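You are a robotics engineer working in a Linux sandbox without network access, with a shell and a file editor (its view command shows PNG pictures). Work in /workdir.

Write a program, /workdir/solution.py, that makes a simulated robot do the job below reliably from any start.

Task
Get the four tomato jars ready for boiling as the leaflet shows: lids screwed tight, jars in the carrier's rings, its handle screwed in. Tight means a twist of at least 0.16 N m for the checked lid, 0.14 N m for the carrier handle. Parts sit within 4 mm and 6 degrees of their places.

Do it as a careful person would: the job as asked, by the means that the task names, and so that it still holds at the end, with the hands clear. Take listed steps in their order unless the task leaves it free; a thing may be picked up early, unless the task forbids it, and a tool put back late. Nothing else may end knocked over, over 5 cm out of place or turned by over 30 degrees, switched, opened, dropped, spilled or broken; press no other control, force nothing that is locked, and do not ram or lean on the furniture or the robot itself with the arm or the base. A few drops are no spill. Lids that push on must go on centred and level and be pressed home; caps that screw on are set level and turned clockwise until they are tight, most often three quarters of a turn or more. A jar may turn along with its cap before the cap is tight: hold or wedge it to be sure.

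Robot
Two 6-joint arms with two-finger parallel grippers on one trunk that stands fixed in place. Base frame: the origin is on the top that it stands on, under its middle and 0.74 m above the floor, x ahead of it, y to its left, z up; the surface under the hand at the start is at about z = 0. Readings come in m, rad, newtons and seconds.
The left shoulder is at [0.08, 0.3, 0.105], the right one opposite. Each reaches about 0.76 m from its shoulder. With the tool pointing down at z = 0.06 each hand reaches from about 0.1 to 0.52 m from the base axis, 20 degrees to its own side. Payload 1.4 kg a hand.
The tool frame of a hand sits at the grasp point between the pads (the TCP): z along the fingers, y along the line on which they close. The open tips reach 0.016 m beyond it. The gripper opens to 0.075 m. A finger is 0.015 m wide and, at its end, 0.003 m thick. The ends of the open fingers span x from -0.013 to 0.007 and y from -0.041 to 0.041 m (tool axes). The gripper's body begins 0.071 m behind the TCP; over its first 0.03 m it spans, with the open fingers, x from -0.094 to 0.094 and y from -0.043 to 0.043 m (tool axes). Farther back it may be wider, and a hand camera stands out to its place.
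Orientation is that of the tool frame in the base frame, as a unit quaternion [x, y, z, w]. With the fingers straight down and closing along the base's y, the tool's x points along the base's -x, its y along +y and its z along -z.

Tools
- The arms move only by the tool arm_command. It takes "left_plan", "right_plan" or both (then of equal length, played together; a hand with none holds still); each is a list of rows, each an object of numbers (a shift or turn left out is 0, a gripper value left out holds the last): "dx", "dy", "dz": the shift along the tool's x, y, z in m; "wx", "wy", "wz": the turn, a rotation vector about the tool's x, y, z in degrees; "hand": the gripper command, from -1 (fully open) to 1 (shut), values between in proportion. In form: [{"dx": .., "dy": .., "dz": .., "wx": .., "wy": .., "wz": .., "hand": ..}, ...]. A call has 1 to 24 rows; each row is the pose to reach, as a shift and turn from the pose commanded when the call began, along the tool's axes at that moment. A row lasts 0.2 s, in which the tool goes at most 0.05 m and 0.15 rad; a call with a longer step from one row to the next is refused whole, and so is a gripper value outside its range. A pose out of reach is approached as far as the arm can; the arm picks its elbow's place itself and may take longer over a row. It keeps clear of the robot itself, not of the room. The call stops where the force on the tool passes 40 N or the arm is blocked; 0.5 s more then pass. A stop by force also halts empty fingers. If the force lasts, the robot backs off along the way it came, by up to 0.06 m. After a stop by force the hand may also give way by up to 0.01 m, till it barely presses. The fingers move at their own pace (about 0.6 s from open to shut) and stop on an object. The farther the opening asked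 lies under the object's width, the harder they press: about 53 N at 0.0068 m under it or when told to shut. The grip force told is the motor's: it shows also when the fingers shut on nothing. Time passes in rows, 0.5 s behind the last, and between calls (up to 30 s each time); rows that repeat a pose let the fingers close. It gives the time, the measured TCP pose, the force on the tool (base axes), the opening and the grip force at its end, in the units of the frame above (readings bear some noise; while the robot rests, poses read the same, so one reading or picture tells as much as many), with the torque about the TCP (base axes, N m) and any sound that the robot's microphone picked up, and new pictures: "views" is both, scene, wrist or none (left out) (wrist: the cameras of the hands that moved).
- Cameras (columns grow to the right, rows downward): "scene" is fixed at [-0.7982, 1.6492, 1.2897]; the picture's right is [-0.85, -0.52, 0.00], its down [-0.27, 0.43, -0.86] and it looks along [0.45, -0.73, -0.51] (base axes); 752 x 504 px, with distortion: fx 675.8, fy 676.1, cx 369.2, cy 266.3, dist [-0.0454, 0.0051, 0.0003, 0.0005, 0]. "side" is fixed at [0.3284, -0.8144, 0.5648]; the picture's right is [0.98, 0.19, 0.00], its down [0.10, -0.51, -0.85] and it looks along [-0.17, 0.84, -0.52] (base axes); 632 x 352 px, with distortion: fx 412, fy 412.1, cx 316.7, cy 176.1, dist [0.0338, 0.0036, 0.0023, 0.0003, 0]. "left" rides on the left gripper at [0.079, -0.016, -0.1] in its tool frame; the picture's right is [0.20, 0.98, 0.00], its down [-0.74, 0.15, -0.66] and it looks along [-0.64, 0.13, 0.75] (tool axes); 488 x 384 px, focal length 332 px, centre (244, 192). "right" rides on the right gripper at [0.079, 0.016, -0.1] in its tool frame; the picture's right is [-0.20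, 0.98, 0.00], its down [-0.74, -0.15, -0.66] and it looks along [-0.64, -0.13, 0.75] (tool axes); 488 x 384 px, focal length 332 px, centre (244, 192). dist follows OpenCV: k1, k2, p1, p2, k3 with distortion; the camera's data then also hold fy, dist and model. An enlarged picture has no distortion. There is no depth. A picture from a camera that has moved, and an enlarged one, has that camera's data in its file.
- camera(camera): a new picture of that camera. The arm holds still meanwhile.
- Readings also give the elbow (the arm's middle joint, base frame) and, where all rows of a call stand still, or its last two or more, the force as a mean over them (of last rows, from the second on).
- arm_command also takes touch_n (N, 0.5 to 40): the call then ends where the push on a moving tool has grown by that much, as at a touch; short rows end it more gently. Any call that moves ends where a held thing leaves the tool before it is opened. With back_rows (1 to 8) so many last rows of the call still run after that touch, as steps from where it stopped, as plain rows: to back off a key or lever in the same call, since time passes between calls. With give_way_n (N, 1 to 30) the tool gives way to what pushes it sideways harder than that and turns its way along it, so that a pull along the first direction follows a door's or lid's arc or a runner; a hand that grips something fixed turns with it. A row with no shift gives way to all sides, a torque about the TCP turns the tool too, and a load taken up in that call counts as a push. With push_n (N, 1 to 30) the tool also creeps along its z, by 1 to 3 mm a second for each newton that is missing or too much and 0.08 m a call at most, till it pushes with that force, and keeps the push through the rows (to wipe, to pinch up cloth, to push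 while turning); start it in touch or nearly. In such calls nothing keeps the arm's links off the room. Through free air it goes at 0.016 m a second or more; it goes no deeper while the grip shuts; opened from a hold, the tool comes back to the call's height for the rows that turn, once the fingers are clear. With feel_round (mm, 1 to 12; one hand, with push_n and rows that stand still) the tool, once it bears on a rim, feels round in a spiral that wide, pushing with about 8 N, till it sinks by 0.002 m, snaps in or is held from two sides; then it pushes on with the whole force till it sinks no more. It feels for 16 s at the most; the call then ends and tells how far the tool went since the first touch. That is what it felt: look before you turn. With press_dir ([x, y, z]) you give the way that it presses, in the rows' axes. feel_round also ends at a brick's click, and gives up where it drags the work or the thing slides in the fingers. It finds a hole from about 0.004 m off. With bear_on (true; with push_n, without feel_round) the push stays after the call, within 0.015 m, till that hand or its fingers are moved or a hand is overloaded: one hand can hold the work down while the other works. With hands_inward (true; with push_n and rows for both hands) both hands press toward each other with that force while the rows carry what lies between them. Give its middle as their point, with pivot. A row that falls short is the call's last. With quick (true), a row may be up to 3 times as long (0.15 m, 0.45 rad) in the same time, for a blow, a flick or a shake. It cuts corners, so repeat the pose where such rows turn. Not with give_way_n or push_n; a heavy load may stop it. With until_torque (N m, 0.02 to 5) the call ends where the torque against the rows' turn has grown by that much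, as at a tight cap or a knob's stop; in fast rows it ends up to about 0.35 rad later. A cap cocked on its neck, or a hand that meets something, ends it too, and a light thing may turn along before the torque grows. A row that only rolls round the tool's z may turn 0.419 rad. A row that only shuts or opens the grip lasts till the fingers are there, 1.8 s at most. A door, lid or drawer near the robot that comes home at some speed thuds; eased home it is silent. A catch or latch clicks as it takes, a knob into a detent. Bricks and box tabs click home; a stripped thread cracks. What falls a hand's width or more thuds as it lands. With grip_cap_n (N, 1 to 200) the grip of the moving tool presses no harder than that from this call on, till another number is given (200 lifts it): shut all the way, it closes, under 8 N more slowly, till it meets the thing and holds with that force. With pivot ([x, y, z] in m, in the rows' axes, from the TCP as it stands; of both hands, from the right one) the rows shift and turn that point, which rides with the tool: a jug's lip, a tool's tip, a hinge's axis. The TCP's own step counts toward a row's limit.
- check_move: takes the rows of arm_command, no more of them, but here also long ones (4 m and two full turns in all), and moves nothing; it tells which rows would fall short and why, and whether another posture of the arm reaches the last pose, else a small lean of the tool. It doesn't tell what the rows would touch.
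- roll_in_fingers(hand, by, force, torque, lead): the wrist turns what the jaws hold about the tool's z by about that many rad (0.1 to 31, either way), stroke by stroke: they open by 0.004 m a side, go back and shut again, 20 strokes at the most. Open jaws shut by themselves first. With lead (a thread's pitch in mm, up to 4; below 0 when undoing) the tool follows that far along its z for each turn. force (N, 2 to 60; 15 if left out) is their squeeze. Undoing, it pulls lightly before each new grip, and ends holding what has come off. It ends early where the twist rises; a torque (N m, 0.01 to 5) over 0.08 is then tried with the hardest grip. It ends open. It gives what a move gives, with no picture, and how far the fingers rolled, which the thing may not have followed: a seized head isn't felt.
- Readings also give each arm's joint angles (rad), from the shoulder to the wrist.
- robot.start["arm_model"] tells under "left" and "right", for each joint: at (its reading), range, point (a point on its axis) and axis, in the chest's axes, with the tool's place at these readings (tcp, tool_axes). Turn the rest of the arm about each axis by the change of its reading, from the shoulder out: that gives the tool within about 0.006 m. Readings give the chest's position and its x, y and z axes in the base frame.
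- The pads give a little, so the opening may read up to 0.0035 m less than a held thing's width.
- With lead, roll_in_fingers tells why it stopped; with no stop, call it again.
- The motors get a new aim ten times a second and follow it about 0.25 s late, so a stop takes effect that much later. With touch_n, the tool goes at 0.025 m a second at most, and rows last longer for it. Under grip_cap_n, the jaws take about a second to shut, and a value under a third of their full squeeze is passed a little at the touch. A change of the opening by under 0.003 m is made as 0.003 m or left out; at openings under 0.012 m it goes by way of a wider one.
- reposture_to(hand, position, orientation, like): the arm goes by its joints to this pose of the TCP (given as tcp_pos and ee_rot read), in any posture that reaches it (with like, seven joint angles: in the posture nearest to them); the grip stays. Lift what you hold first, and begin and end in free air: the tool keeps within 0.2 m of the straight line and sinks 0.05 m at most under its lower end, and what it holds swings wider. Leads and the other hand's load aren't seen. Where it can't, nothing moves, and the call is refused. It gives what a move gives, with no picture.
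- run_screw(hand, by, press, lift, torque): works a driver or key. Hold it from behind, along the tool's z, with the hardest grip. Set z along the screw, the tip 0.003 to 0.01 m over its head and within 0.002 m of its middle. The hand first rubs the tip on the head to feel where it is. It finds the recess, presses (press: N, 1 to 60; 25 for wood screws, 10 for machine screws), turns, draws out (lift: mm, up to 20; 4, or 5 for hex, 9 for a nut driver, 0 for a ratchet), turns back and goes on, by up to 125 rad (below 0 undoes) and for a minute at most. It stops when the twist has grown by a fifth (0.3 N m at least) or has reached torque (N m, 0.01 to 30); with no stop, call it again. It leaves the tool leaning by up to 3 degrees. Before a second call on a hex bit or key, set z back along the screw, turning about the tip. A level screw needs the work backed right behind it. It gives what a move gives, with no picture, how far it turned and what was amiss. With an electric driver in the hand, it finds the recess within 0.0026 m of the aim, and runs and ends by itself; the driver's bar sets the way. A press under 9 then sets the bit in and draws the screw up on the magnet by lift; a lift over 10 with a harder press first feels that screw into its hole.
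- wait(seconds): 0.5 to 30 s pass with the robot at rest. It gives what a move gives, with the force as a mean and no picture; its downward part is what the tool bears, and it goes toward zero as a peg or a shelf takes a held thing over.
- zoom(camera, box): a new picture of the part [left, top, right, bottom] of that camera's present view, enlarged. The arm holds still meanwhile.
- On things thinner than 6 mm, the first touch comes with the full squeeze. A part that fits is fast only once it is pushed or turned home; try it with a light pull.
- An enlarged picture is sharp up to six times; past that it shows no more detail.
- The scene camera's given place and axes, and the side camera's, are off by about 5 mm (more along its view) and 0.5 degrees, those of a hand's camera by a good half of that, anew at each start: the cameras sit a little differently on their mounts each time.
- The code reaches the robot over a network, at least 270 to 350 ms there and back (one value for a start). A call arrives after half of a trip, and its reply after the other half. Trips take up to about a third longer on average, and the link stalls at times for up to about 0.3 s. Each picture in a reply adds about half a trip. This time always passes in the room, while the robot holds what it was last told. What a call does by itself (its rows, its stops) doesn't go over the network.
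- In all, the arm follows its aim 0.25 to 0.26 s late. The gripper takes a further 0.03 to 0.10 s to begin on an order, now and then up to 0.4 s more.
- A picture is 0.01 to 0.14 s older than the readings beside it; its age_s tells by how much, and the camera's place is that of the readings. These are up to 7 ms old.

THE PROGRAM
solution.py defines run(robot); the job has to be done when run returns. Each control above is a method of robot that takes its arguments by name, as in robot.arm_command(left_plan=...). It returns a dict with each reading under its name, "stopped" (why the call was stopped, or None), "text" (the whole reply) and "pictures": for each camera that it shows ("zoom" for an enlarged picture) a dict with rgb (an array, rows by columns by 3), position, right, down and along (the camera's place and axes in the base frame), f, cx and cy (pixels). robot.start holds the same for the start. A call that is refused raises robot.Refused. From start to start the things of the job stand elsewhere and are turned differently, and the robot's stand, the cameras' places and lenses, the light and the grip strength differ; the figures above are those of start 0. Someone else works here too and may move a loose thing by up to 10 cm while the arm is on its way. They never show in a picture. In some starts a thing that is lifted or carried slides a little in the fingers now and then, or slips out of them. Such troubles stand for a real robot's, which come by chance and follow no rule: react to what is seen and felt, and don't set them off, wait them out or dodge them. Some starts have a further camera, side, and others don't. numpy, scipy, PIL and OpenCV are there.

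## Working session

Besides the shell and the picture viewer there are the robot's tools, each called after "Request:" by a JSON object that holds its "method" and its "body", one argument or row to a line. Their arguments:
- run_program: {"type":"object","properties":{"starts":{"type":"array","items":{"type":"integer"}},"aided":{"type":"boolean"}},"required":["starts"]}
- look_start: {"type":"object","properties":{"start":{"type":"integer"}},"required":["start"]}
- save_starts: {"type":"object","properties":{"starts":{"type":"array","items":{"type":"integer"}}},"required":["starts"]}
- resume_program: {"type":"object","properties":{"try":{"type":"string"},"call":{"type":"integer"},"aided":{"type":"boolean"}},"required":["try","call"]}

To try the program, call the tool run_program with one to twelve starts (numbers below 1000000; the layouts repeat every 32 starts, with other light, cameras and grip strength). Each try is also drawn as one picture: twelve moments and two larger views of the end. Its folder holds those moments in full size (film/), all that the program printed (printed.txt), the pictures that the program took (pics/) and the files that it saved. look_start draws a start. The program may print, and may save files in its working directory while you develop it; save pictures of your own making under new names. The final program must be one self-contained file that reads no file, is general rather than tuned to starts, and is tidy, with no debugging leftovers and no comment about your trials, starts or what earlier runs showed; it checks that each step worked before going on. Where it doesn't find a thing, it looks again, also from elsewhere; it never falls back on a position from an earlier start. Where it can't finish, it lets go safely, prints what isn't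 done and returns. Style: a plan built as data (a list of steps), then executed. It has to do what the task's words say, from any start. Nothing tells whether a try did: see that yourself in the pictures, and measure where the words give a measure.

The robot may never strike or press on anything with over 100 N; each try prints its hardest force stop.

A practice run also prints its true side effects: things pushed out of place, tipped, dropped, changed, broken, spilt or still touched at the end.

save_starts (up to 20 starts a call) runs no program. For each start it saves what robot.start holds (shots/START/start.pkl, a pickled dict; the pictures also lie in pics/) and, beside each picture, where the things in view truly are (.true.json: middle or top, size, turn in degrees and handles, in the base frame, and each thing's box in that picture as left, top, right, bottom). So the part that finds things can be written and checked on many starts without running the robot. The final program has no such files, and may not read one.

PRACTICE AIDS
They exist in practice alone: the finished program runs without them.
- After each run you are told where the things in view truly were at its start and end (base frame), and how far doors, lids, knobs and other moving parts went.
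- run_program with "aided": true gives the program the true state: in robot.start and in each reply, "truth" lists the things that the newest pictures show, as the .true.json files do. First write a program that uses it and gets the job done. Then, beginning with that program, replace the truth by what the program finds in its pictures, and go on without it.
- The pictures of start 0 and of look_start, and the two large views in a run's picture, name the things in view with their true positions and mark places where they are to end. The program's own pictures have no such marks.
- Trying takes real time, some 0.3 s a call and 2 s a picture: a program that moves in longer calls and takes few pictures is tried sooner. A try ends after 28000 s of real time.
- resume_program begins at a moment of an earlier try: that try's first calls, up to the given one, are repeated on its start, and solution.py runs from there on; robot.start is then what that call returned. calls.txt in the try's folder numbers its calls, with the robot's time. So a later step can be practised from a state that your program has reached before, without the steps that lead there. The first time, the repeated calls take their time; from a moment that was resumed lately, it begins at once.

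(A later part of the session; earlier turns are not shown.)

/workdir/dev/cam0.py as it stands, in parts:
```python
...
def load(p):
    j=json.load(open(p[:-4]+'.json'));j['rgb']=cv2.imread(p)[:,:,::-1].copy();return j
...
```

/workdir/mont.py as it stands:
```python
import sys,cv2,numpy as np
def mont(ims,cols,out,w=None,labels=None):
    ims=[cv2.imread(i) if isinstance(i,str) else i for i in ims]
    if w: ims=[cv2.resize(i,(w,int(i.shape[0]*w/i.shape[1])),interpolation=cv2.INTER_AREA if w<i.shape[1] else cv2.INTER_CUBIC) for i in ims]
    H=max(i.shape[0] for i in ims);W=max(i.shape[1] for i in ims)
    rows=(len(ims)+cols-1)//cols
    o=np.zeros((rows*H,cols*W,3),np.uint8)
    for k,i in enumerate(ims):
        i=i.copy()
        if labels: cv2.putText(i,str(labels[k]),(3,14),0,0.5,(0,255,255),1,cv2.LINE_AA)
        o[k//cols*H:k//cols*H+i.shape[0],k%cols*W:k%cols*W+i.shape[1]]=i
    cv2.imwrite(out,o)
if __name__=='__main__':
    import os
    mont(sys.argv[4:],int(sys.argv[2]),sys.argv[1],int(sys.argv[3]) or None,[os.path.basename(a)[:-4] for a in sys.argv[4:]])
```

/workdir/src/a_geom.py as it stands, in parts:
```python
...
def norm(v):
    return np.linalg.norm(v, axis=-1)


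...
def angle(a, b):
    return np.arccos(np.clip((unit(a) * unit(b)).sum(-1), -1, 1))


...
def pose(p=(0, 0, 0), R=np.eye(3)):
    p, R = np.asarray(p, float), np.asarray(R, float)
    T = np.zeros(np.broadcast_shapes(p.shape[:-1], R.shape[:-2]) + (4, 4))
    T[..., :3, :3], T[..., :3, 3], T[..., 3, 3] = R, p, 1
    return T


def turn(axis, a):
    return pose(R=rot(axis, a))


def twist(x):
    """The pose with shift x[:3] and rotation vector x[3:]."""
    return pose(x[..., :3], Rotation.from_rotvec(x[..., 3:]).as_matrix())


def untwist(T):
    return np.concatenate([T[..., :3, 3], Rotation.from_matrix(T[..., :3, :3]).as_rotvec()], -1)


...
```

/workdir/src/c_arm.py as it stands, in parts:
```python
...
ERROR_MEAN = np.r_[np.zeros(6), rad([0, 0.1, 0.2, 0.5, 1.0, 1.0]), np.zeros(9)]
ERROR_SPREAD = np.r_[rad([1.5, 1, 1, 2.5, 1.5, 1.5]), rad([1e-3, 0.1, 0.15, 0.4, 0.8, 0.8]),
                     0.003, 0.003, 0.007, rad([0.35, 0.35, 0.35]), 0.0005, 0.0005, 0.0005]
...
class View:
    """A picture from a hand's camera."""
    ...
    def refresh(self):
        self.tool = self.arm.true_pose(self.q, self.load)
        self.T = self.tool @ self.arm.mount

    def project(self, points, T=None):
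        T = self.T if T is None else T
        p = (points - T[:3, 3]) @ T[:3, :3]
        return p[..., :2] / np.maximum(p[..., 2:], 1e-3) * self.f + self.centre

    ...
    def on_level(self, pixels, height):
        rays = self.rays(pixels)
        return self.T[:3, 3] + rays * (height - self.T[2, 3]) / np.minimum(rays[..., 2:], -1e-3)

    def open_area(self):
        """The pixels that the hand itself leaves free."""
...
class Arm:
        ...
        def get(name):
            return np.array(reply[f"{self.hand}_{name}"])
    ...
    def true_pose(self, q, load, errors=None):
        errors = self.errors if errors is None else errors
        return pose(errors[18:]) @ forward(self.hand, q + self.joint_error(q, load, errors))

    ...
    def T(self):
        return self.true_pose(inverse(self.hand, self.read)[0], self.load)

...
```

View /workdir/v/a.png

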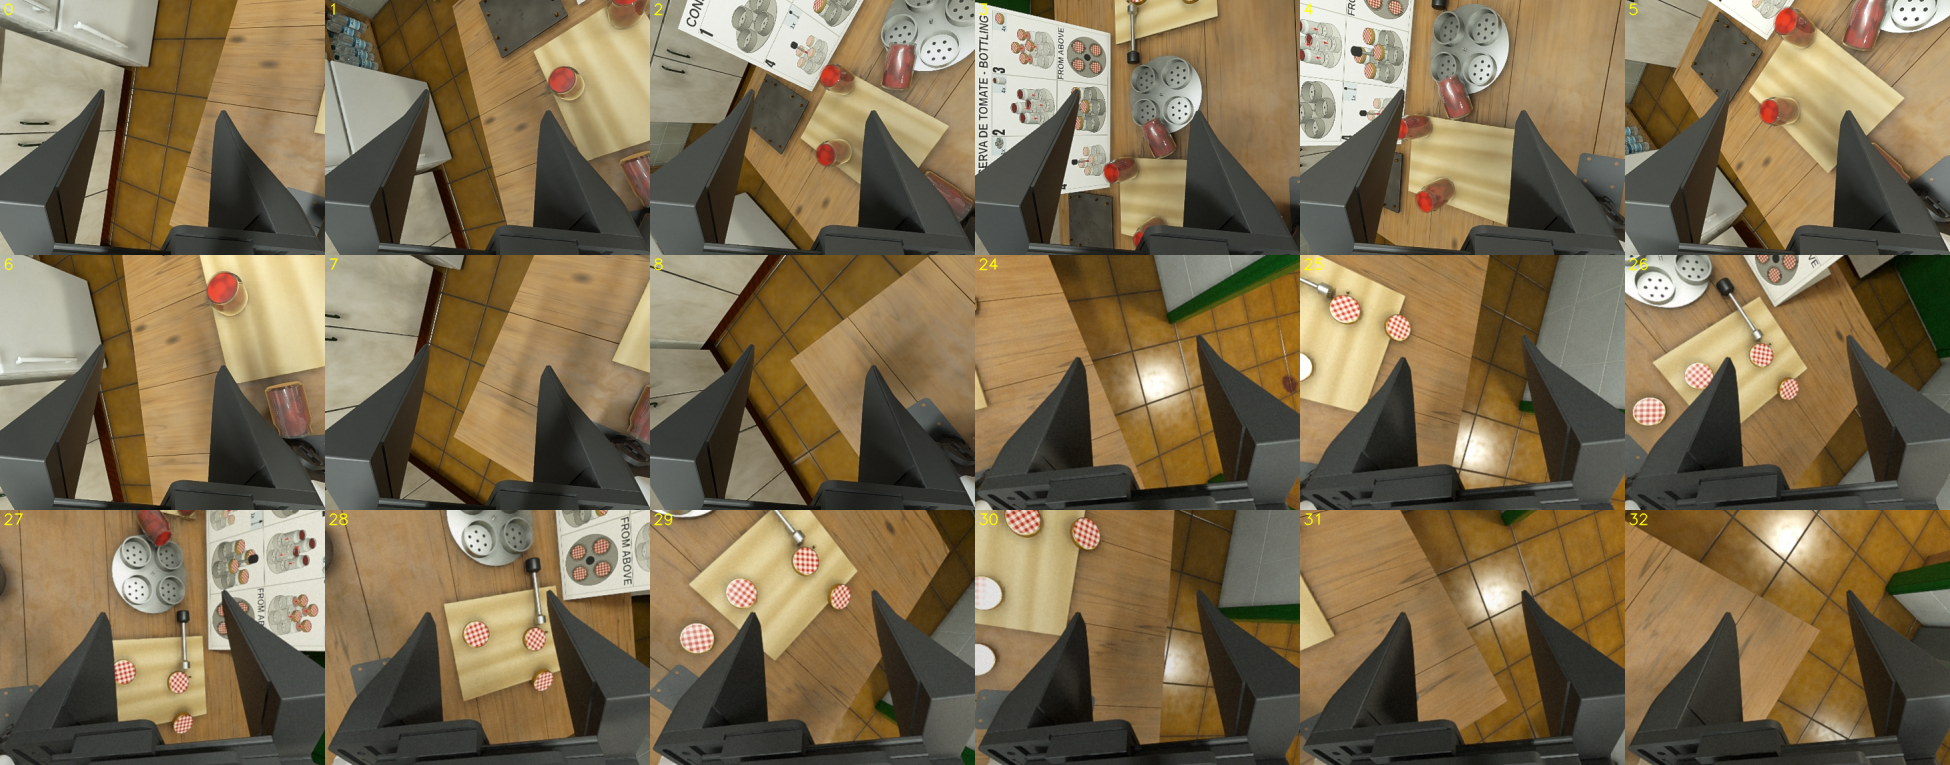

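View /workdir/v/b.png

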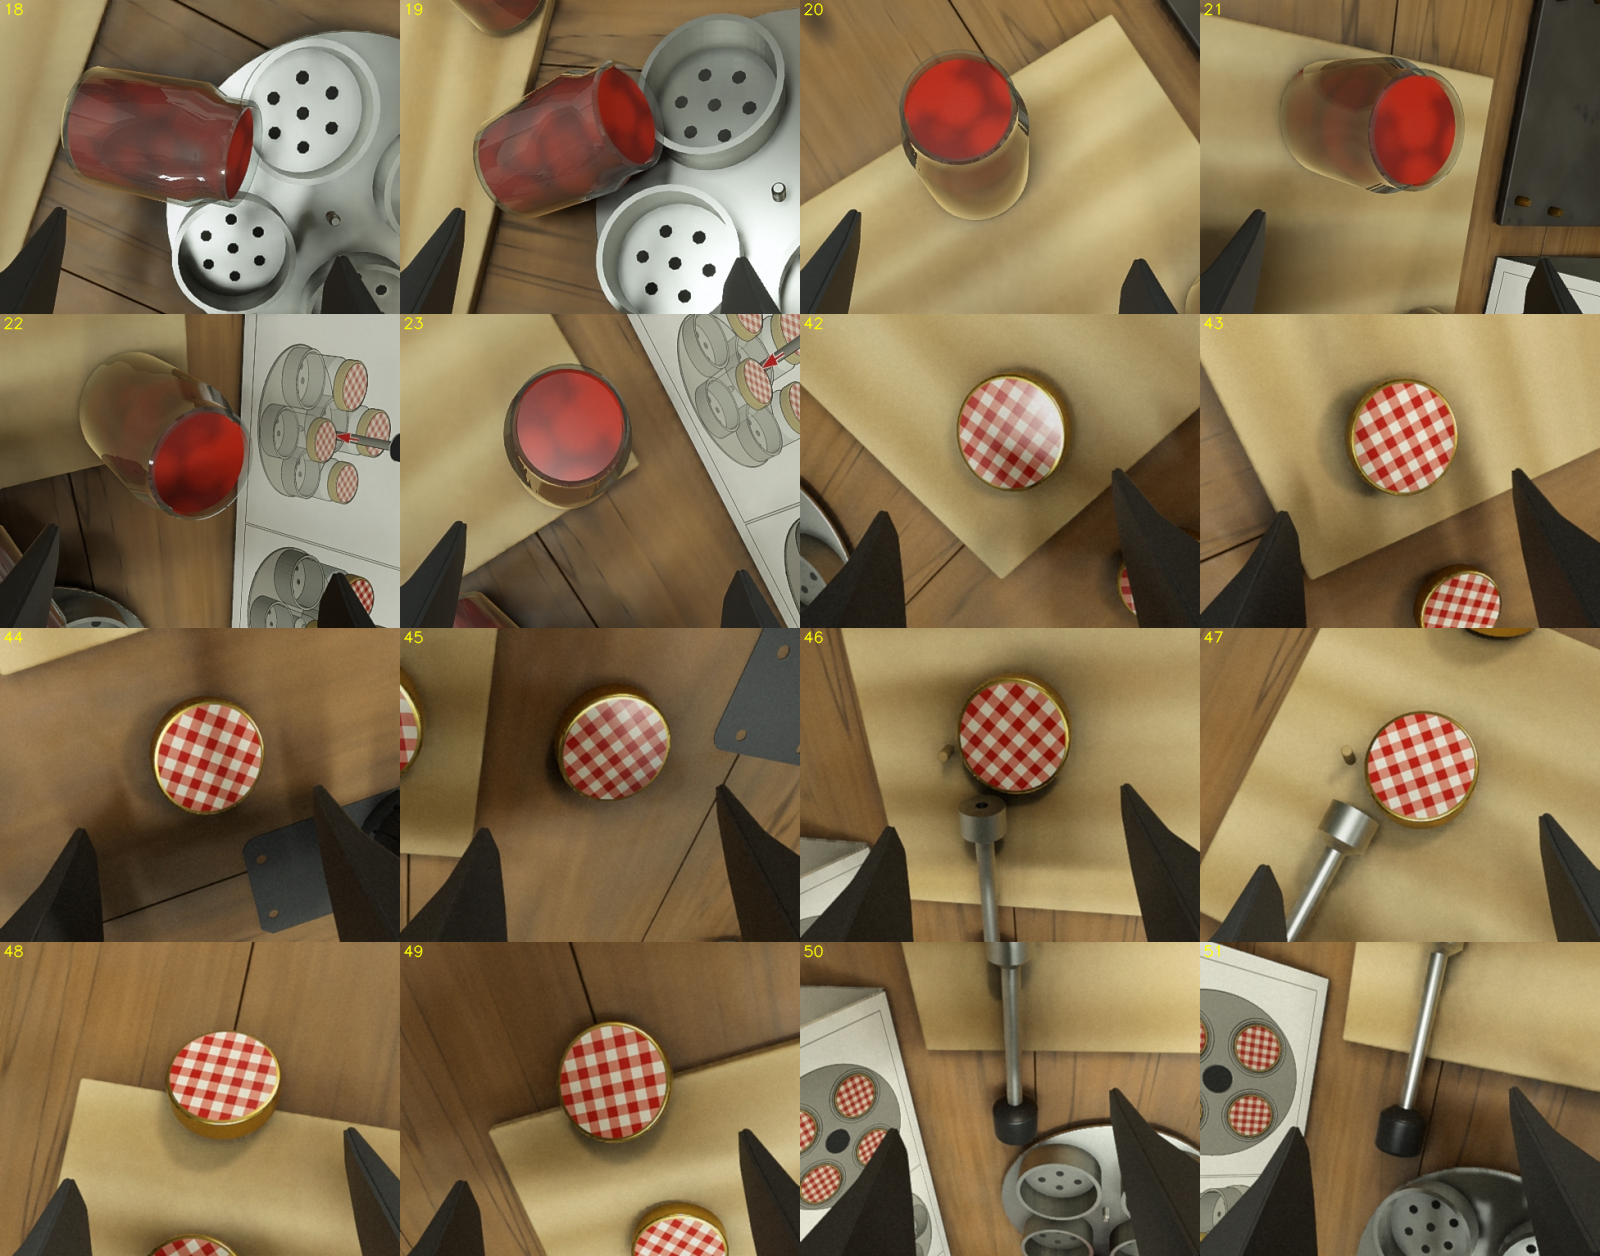

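```bash
cd /workdir; cat > src/d_calib.py <<'E'
from c_arm import *  # DEV
# ---------------------------------------------------------------------------
# The carrier's drain holes: they place the carrier and calibrate the arms
# ---------------------------------------------------------------------------


def sample(image, pixels, border=0):
    """The picture's values at a 2-d array of pixel positions."""
    pixels = np.clip(pixels, -9, 9999).astype(np.float32)
    return cv2.remap(image, pixels[..., 0], pixels[..., 1], cv2.INTER_LINEAR, borderValue=(border,) * 4)


def chart(centre, half, cell, height):
    """The points of a level square, as rows (y) of columns (x)."""
    x, y = np.meshgrid(np.arange(-half, half, cell) + centre[0], np.arange(-half, half, cell) + centre[1])
    return np.stack([x, y, np.full_like(x, height)], -1)


def peaks(score, size, least):
    """Rows and columns of the local maxima, the strongest first."""
    top = (score >= cv2.dilate(score, np.ones((size, size), np.uint8))) & (score > least)
    rows, columns = np.nonzero(top)
    order = np.argsort(-score[rows, columns])
    return rows[order], columns[order]


def dark_spots(view, centre, half):
    """Pixels of hole-sized dark spots on a grey ground."""
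    cell = 0.0006
    points = chart(centre, half, cell, PLATE_H)
    pixels = view.project(points)
    flat = sample(view.rgb.astype(np.float32), pixels)
    seen = cv2.erode(sample(view.open_area().astype(np.float32), pixels), np.ones((11, 11))) > 0.99
    light = np.log(flat.mean(-1) + 10)
    soft = cv2.GaussianBlur(light, (0, 0), 1.3)
    around = [np.roll(soft, (round(8.5 * np.sin(a)), round(8.5 * np.cos(a))), (0, 1)) for a in np.arange(12) * np.pi / 6]
    contrast = np.min(around, 0) - cv2.GaussianBlur(light, (0, 0), 2.2)
    ground = cv2.GaussianBlur(flat, (0, 0), 6)
    grey = (ground[..., 0] - ground[..., 2]) < 0.33 * ground[..., 0]
    spots = []
    for row, column in list(zip(*peaks(contrast * (seen & grey), 11, 0.1)))[:80]:
        near = np.s_[row - 8:row + 9, column - 8:column + 9]
        if soft[near].shape == (17, 17):
            depth = np.clip((soft[row, column] + contrast[row, column] - soft[near]) / contrast[row, column] - 0.25, 0, 0.5)
            depth *= norm(np.moveaxis(np.mgrid[-8:9, -8:9], 0, -1)) < 8.3
            if depth.sum() > 15:
                spots.append((points[near] * depth[..., None]).sum((0, 1)) / depth.sum())
    return view.project(np.reshape(spots, (-1, 3)))


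class Sighting:
    """The camera's pose in the carrier's frame, as the holes in one picture give it."""

    def __init__(self, view, camera, weight, holes):
        self.view, self.camera, self.weight, self.holes = view, camera, weight, holes

    def carrier(self, like=None):
        """The carrier's pose; of its two alike turns the one nearer to a given pose."""
        if like is not None and (self.view.T @ inv(self.camera))[:3, 0] @ like[:3, 0] < 0:
            self.camera = turn(2, np.pi) @ self.camera
        return self.view.T @ inv(self.camera)


def laid_flat(T, height=0.0):
    return pose([T[0, 3], T[1, 3], height], rot(2, np.arctan2(T[1, 0], T[0, 0])))


def sight_carrier(view, near, half=0.14, least=11):
    spots = dark_spots(view, near, half)
    if len(spots) < least:
        return None
    flat = view.on_level(spots, PLATE_H)
    flat_tree, pixel_tree = cKDTree(flat), cKDTree(spots)
    guesses = []
    for yaw in rad(np.arange(0, 180, 4)):
        model = HOLES @ rot(2, yaw).T
        middles = (flat[:, None] - model[::7]).reshape(-1, 3)
        votes = np.exp(-(flat_tree.query(middles[:, None] + model, distance_upper_bound=0.012)[0] / 0.005) ** 2).sum(1)
        guesses += [(votes[k], pose(middles[k], rot(2, yaw))) for k in np.argsort(-votes)[:3]]
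    scale = view.f / norm(view.T[:3, 3] - flat.mean(0))
    best = None
    for _, guess in sorted(guesses, key=lambda g: -g[0])[:10]:
        camera, shift = inv(guess) @ view.T, np.zeros(6)
        for tolerance in (0.007, 0.004, 0.002, 0.001):
            gap, match = pixel_tree.query(view.project(HOLES, camera @ twist(shift)))
            used = gap < max(tolerance * scale, 1.0)
            if used.sum() < 0.6 * least:
                break

            def misfit(x):
                pixels = view.project(HOLES[used], camera @ twist(x)) - spots[match[used]]
                return np.r_[pixels.ravel() / np.hypot(0.25, 0.00012 * scale), x / 0.1]
            fit = least_squares(misfit, shift, method="lm")
            shift = fit.x
        else:
            rings = len(set(np.nonzero(used)[0] // 7))
            score = used.sum() - 0.1 * fit.cost
            if used.sum() >= least and rings >= 3 and (best is None or score > best[0]):
                best = score, camera @ twist(shift), fit.jac, used
    if best is None:
        return None
    _, camera, jacobian, used = best
    doubt = inv(jacobian.T @ jacobian) + np.diag(np.r_[np.full(3, 0.0004), np.full(3, rad(0.1))] ** 2)
    sighting = Sighting(view, camera, np.linalg.cholesky(inv(doubt)).T, used)
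    return sighting if angle(sighting.carrier()[:3, 2], Z) < rad(12) else None


def finger_tips(views):
    """Pixels of both open fingertips: what stays dark and grey while the ground passes by."""
    stack = np.array([cv2.GaussianBlur(view.rgb.astype(np.float32), (0, 0), 0.6) for view in views])
    warm = np.sort(stack[..., 0] - stack[..., 2], 0)[-4:-1].mean(0)
    tips = []
    for point in FINGERTIPS:
        column, row = views[0].project(point, views[0].arm.given_mount).astype(int)
        patch = cv2.resize(warm[row - 35:row + 45, column - 40:column + 40], None, fx=4, fy=4)
        finger = ndimage.binary_opening(patch < np.percentile(patch, [4, 70]).mean(), iterations=3)
        parts = ndimage.label(finger)[0]
        rows, columns = np.nonzero(parts == np.argmax(np.bincount(parts[-1], minlength=2)[1:]) + 1)
        if not len(rows):
            return None
        end = rows < rows.min() + 10
        tips.append([column - 40 + (columns[end].mean() + 0.5) / 4 - 0.5, row - 35 + (rows.min() + 0.5) / 4 - 0.5])
    return np.array(tips)


FINGERTIPS = np.array([[0.007, -0.0388, TIP], [0.007, 0.0388, TIP]])


def calibrate(arms, sightings, carrier, tips):
    """Fit the arms' errors and the carrier's pose to the sightings and to the fingertips' pixels."""
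    n = len(ERROR_MEAN)
    for sighting in sightings:
        sighting.carrier(carrier)
    groups = [[s for s in sightings if s.view.arm is arm] for arm in arms]

    def misfit(x, only=None):
        C = carrier @ twist(np.r_[x[0], x[1], 0, 0, 0, x[2]])
        parts = [x[3:]]
        for k, (arm, group) in enumerate(zip(arms, groups)):
            errors = ERROR_MEAN + ERROR_SPREAD * x[3 + k * n:3 + (k + 1) * n]
            mount = arm.given_mount @ twist(errors[12:18])
            if arm.hand in tips:
                view, pixels = tips[arm.hand]
                parts.append((view.project(FINGERTIPS, mount) - pixels).ravel() / 1.5)
            if group:
                cameras = arm.true_pose(np.array([s.view.q for s in group]), 0.0, errors) @ mount
                off = untwist(inv(C @ np.array([s.camera for s in group])) @ cameras)
                off = np.einsum("nij,nj->ni", np.array([s.weight for s in group]), off)
                parts.append((off / (1 + (norm(off)[:, None] / 8) ** 2) ** 0.25).ravel())
        return np.concatenate(parts)
    fit = least_squares(misfit, np.r_[np.zeros(3), *[(arm.errors - ERROR_MEAN) / ERROR_SPREAD for arm in arms]], method="lm")
    for k, arm in enumerate(arms):
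        arm.errors = ERROR_MEAN + ERROR_SPREAD * fit.x[3 + k * n:3 + (k + 1) * n]
    for sighting in sightings:
        sighting.view.refresh()
    return carrier @ twist(np.r_[fit.x[0], fit.x[1], 0, 0, 0, fit.x[2]])
E
cat > dev/data.py <<'E'
import sys,pickle,time,glob;sys.path[:0]=['/workdir','/workdir/src','/workdir/dev']
from d_calib import *
from mont import mont
np.set_printoptions(precision=2,suppress=True,linewidth=190)
def loadviews(run):
    D=pickle.load(open(f'/workdir/runs/{run}/views.pkl','rb'));arms={}
    for h in SIDE:
        a=Arm.__new__(Arm);a.hand=h;a.errors=ERROR_MEAN.copy();a.load=0.;a.given_mount=D['mount'][h];arms[h]=a
    V=[]
    for i,d in enumerate(D['views']):
        v=View.__new__(View);v.__dict__.update(d);v.arm=arms[d['hand']];v.load=d.get('load',0.);v.i=i;v.refresh();V.append(v)
    log=pickle.load(open(f'/workdir/runs/{run}/log.pkl','rb'))
    return arms,V,D['truth'],log
def named(tr,n): return [t for t in tr if n in t['name']]
E
cat > dev/t8.py <<'E'
from data import *
tipims=[]
for run in sys.argv[1:]:
    arms,V,tr,log=loadviews(run);c=named(tr,'jar carrier')[0];C0=pose([*c['centre'][:2],0],rot(2,rad(c['yaw'])))
    t=time.time();S=[s for s in (sight_carrier(v,C0[:3,3]) for v in V if v.tag in('calib','survey')) if s];t1=time.time()-t
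    tips={}
    for h in SIDE:
        sv=[v for v in V if v.hand==h and v.tag=='survey'];px=finger_tips(sv);tips[h]=(sv[0],px)
        for p in px:
            im=cv2.resize(sv[2].rgb[int(p[1])-10:int(p[1])+20,int(p[0])-15:int(p[0])+15,::-1],None,fx=5,fy=5);cv2.circle(im,(int((p[0]%1+15.5)*5),int((p[1]%1+10.5)*5)),2,(0,255,0));tipims.append(im)
    for tp in ({},tips):
        t=time.time();C=calibrate(list(arms.values()),S,laid_flat(S[-1].carrier(C0)),tp)
        print(run,len(S),'t %.1f %.1f'%(t1,time.time()-t),'C err',untwist(inv(C0)@C)[[0,1,5]]*[1e3,1e3,57])
        for h,a in arms.items():
            e=a.errors;print(' ',h,np.degrees(e[:6]).round(1),np.degrees(e[7:12]),(e[12:15]*1e3).round(1),np.degrees(e[15:18]).round(1),(e[18:]*1e3).round(1),'tip',(tips[h][0].project(FINGERTIPS,a.mount)-tips[h][1]).ravel().round(1))
            E=np.array([untwist(inv(C)@s.carrier(C))*[1e3,1e3,1e3,57,57,57] for s in S if s.view.hand==h]);print('     n',len(E),'rms',np.sqrt((E**2).mean(0)),'max',np.abs(E).max(0))
    pickle.dump((S,tips),open(f'/workdir/dev/{run}.sight','wb'))
mont(tipims,8,'../v/a.png')
E
cd dev; python3 t8.py 007_start{2,7,29,3} | sed 's/  */ /g'
```

```text
007_start2 21 t 1.9 0.2 C err [ 0.47 4.75 -0.83]
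 left [ 1.4 -0.7 -0.1 -2.9 1.8 -3.6] [0.07 0.19 0.47 0.81 0.75] [-0.5 -3.5 -1.6] [ 0.1 -0.2 0.1] [-0. -0.6 -0.5] tip [ 1.7 -1. 0.5 -2.2]
 n 11 rms [0.81 0.78 1.3 0.22 0.21 0.11] max [2.48 1.56 3.71 0.36 0.5 0.18]
 right [-0.4 -0.2 -0.3 0.1 1.8 2.9] [0.01 0.12 0.79 0.95 1.07] [ 0.4 1.1 -0.2] [ 0.1 -0.3 -0.1] [ 0. 0.6 -0.8] tip [-2.5 0.2 0.1 0.4]
 n 10 rms [0.66 0.56 0.61 0.18 0.21 0.11] max [1.26 1.06 1.33 0.37 0.35 0.15]
007_start2 21 t 1.9 0.1 C err [ 0.94 4.79 -0.88]
 left [ 1.5 -0.6 -0.3 -2.9 1.8 -3.6] [0.07 0.2 0.49 0.88 0.75] [-0.3 -3.9 -1.2] [ 0.1 -0.2 0.2] [-0. -0.6 -0.4] tip [ 1.1 -0.2 0.4 -1.6]
 n 11 rms [0.81 0.79 1.31 0.21 0.22 0.11] max [2.48 1.59 3.72 0.36 0.51 0.18]
 right [-0.4 -0.2 -0.3 0.1 1.8 3. ] [0.01 0.12 0.78 0.93 1.07] [ 0.1 1.3 -0.4] [ 0. -0.2 -0.1] [ 0. 0.6 -0.9] tip [-2. -0.2 0.4 0.2]
 n 10 rms [0.64 0.59 0.6 0.18 0.21 0.11] max [1.31 1.12 1.31 0.36 0.33 0.15]
007_start7 16 t 1.9 0.3 C err [23.94 16. -3.08]
 left [ 2.8 0.7 -0.3 1. 0.5 -3.4] [-0. 0.15 0.34 0.52 0.87] [-1.2 -2.7 6.1] [-0.1 -0.1 0.2] [-0.1 -0.3 -0.7] tip [ 3.2 -0. 2.8 -1.5]
 n 10 rms [0.64 0.71 0.73 0.25 0.4 0.14] max [1.21 1.08 1.24 0.51 0.64 0.27]
 right [-4.5 0.7 3.4 6.3 -1.9 -2.5] [-0.03 0.05 2.35 0.94 1.42] [-0. -0.1 -5.4] [ 0.2 -0.2 -0.4] [ 0.1 0.3 -1. ] tip [ -1.1 -0.1 -11.3 3.1]
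 n 6 rms [5.59 1.69 2.92 0.58 0.86 0.24] max [12.88 2.62 5.84 1.34 1.85 0.32]
007_start7 16 t 1.9 0.3 C err [23.38 15.44 -2.97]
 left [ 2.7 0.7 -0.4 1. 0.5 -3.2] [-0. 0.15 0.36 0.56 0.88] [-0.4 -2.8 6.3] [-0.1 -0.2 0.4] [-0.1 -0.1 -0.7] tip [ 1.8 0.5 2. -1.5]
 n 10 rms [0.63 0.69 0.77 0.25 0.39 0.14] max [1.17 1.19 1.32 0.51 0.61 0.27]
 right [-4.5 0.8 2.9 6.9 -2. -2.4] [-0.02 -0. 1.99 1.24 1.39] [-2.2 -0.3 -2.5] [ 0.2 -0.1 -0.6] [ 0.1 0.1 -0.9] tip [ 1.2 -0.4 -4.7 2.8]
 n 6 rms [5.77 1.71 2.57 0.53 0.69 0.23] max [12.66 3.05 4.74 1.16 1.53 0.35]
007_start29 22 t 1.8 0.3 C err [-7.15 -6.32 0.86]
 left [-0.5 -0.4 0.5 1. 2.3 -3.6] [ 0.1 0.26 0.98 -0.14 0.72] [-1.9 0.6 -0.6] [ 0.1 -0.3 0. ] [ 0. -0.6 -0.5] tip [ 2.8 -1.3 0.2 -1.5]
 n 12 rms [1.76 0.87 1.2 0.73 0.51 0.18] max [4.62 1.58 2.36 1.04 1.11 0.35]
 right [ 0.4 0.4 -1. 0.4 -0.1 0.5] [0.02 0.27 0.75 0.45 0.71] [ 5.4 -4. 4.7] [ 0.1 0.1 -0.1] [-0. 0.6 -0.8] tip [-4. 0.6 -2.8 1.3]
 n 10 rms [0.89 1.14 0.73 0.37 0.3 0.17] max [1.72 2.02 1.64 0.63 0.58 0.31]
007_start29 22 t 1.8 0.2 C err [-6.77 -6.28 0.81]
 left [-0.5 -0.3 0.2 1.1 2.3 -3.5] [ 0.09 0.27 0.98 -0.04 0.72] [-1.4 0.2 -0. ] [ 0.1 -0.4 0.2] [ 0. -0.5 -0.5] tip [ 1.8 -0.2 0.1 -0.7]
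 n 12 rms [1.79 0.86 1.2 0.74 0.51 0.18] max [4.76 1.69 2.36 1.05 1.09 0.35]
 right [ 0.4 0.4 -1. 0.3 -0.1 0.8] [0.03 0.28 0.74 0.4 0.74] [ 4.5 -3.8 4.5] [ 0.1 0.3 -0.3] [-0. 0.5 -0.9] tip [-2.9 -0.3 -1.6 1.2]
 n 10 rms [0.88 1.13 0.8 0.37 0.29 0.17] max [1.62 2.15 1.78 0.63 0.55 0.31]
007_start3 21 t 1.9 0.2 C err [ -7.86 -11.08 1.24]
 left [-1.9 -0.4 1.1 2.1 -0.5 -1.7] [0.09 0.17 1.33 0.05 0.84] [-3. -1.7 1.8] [ 0.2 -0.1 0.1] [ 0. -0.1 -0.7] tip [ 4.7 -4.6 2.6 -4.7]
 n 11 rms [1.07 0.96 1.28 0.57 0.38 0.14] max [2.05 1.51 2.75 0.97 0.83 0.21]
 right [ 0.9 0.3 -0. 0.9 0.2 1.9] [0.02 0.08 0.65 1.25 1.2 ] [-1.1 0.1 3.8] [ 0.5 -0.2 0. ] [-0. 0.1 -0.9] tip [-2.3 1.4 -1.6 1. ]
 n 10 rms [0.37 0.66 0.63 0.24 0.21 0.12] max [0.69 1.19 1.08 0.5 0.49 0.23]
007_start3 21 t 1.9 0.2 C err [ -6.88 -10.61 1.15]
 left [-1.8 -0.2 0.6 2.4 -0.5 -1.4] [0.07 0.2 1.29 0.3 0.89] [-1.9 -2.8 2.9] [ 0.2 -0.3 0.3] [ 0. 0.1 -0.7] tip [ 2.3 -1.8 1.9 -2.5]
 n 11 rms [1.17 0.93 1.32 0.57 0.39 0.13] max [2.37 1.41 2.85 0.96 0.81 0.2 ]
 right [0.8 0.2 0. 0.9 0.2 2.1] [0.02 0.08 0.6 1.22 1.23] [-1.7 0.4 3.6] [ 0.5 -0. -0.1] [-0. -0.1 -1. ] tip [-1.6 0.5 -1. 0.7]
 n 10 rms [0.41 0.67 0.65 0.24 0.2 0.12] max [0.8 1.19 1.13 0.49 0.45 0.22]
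```

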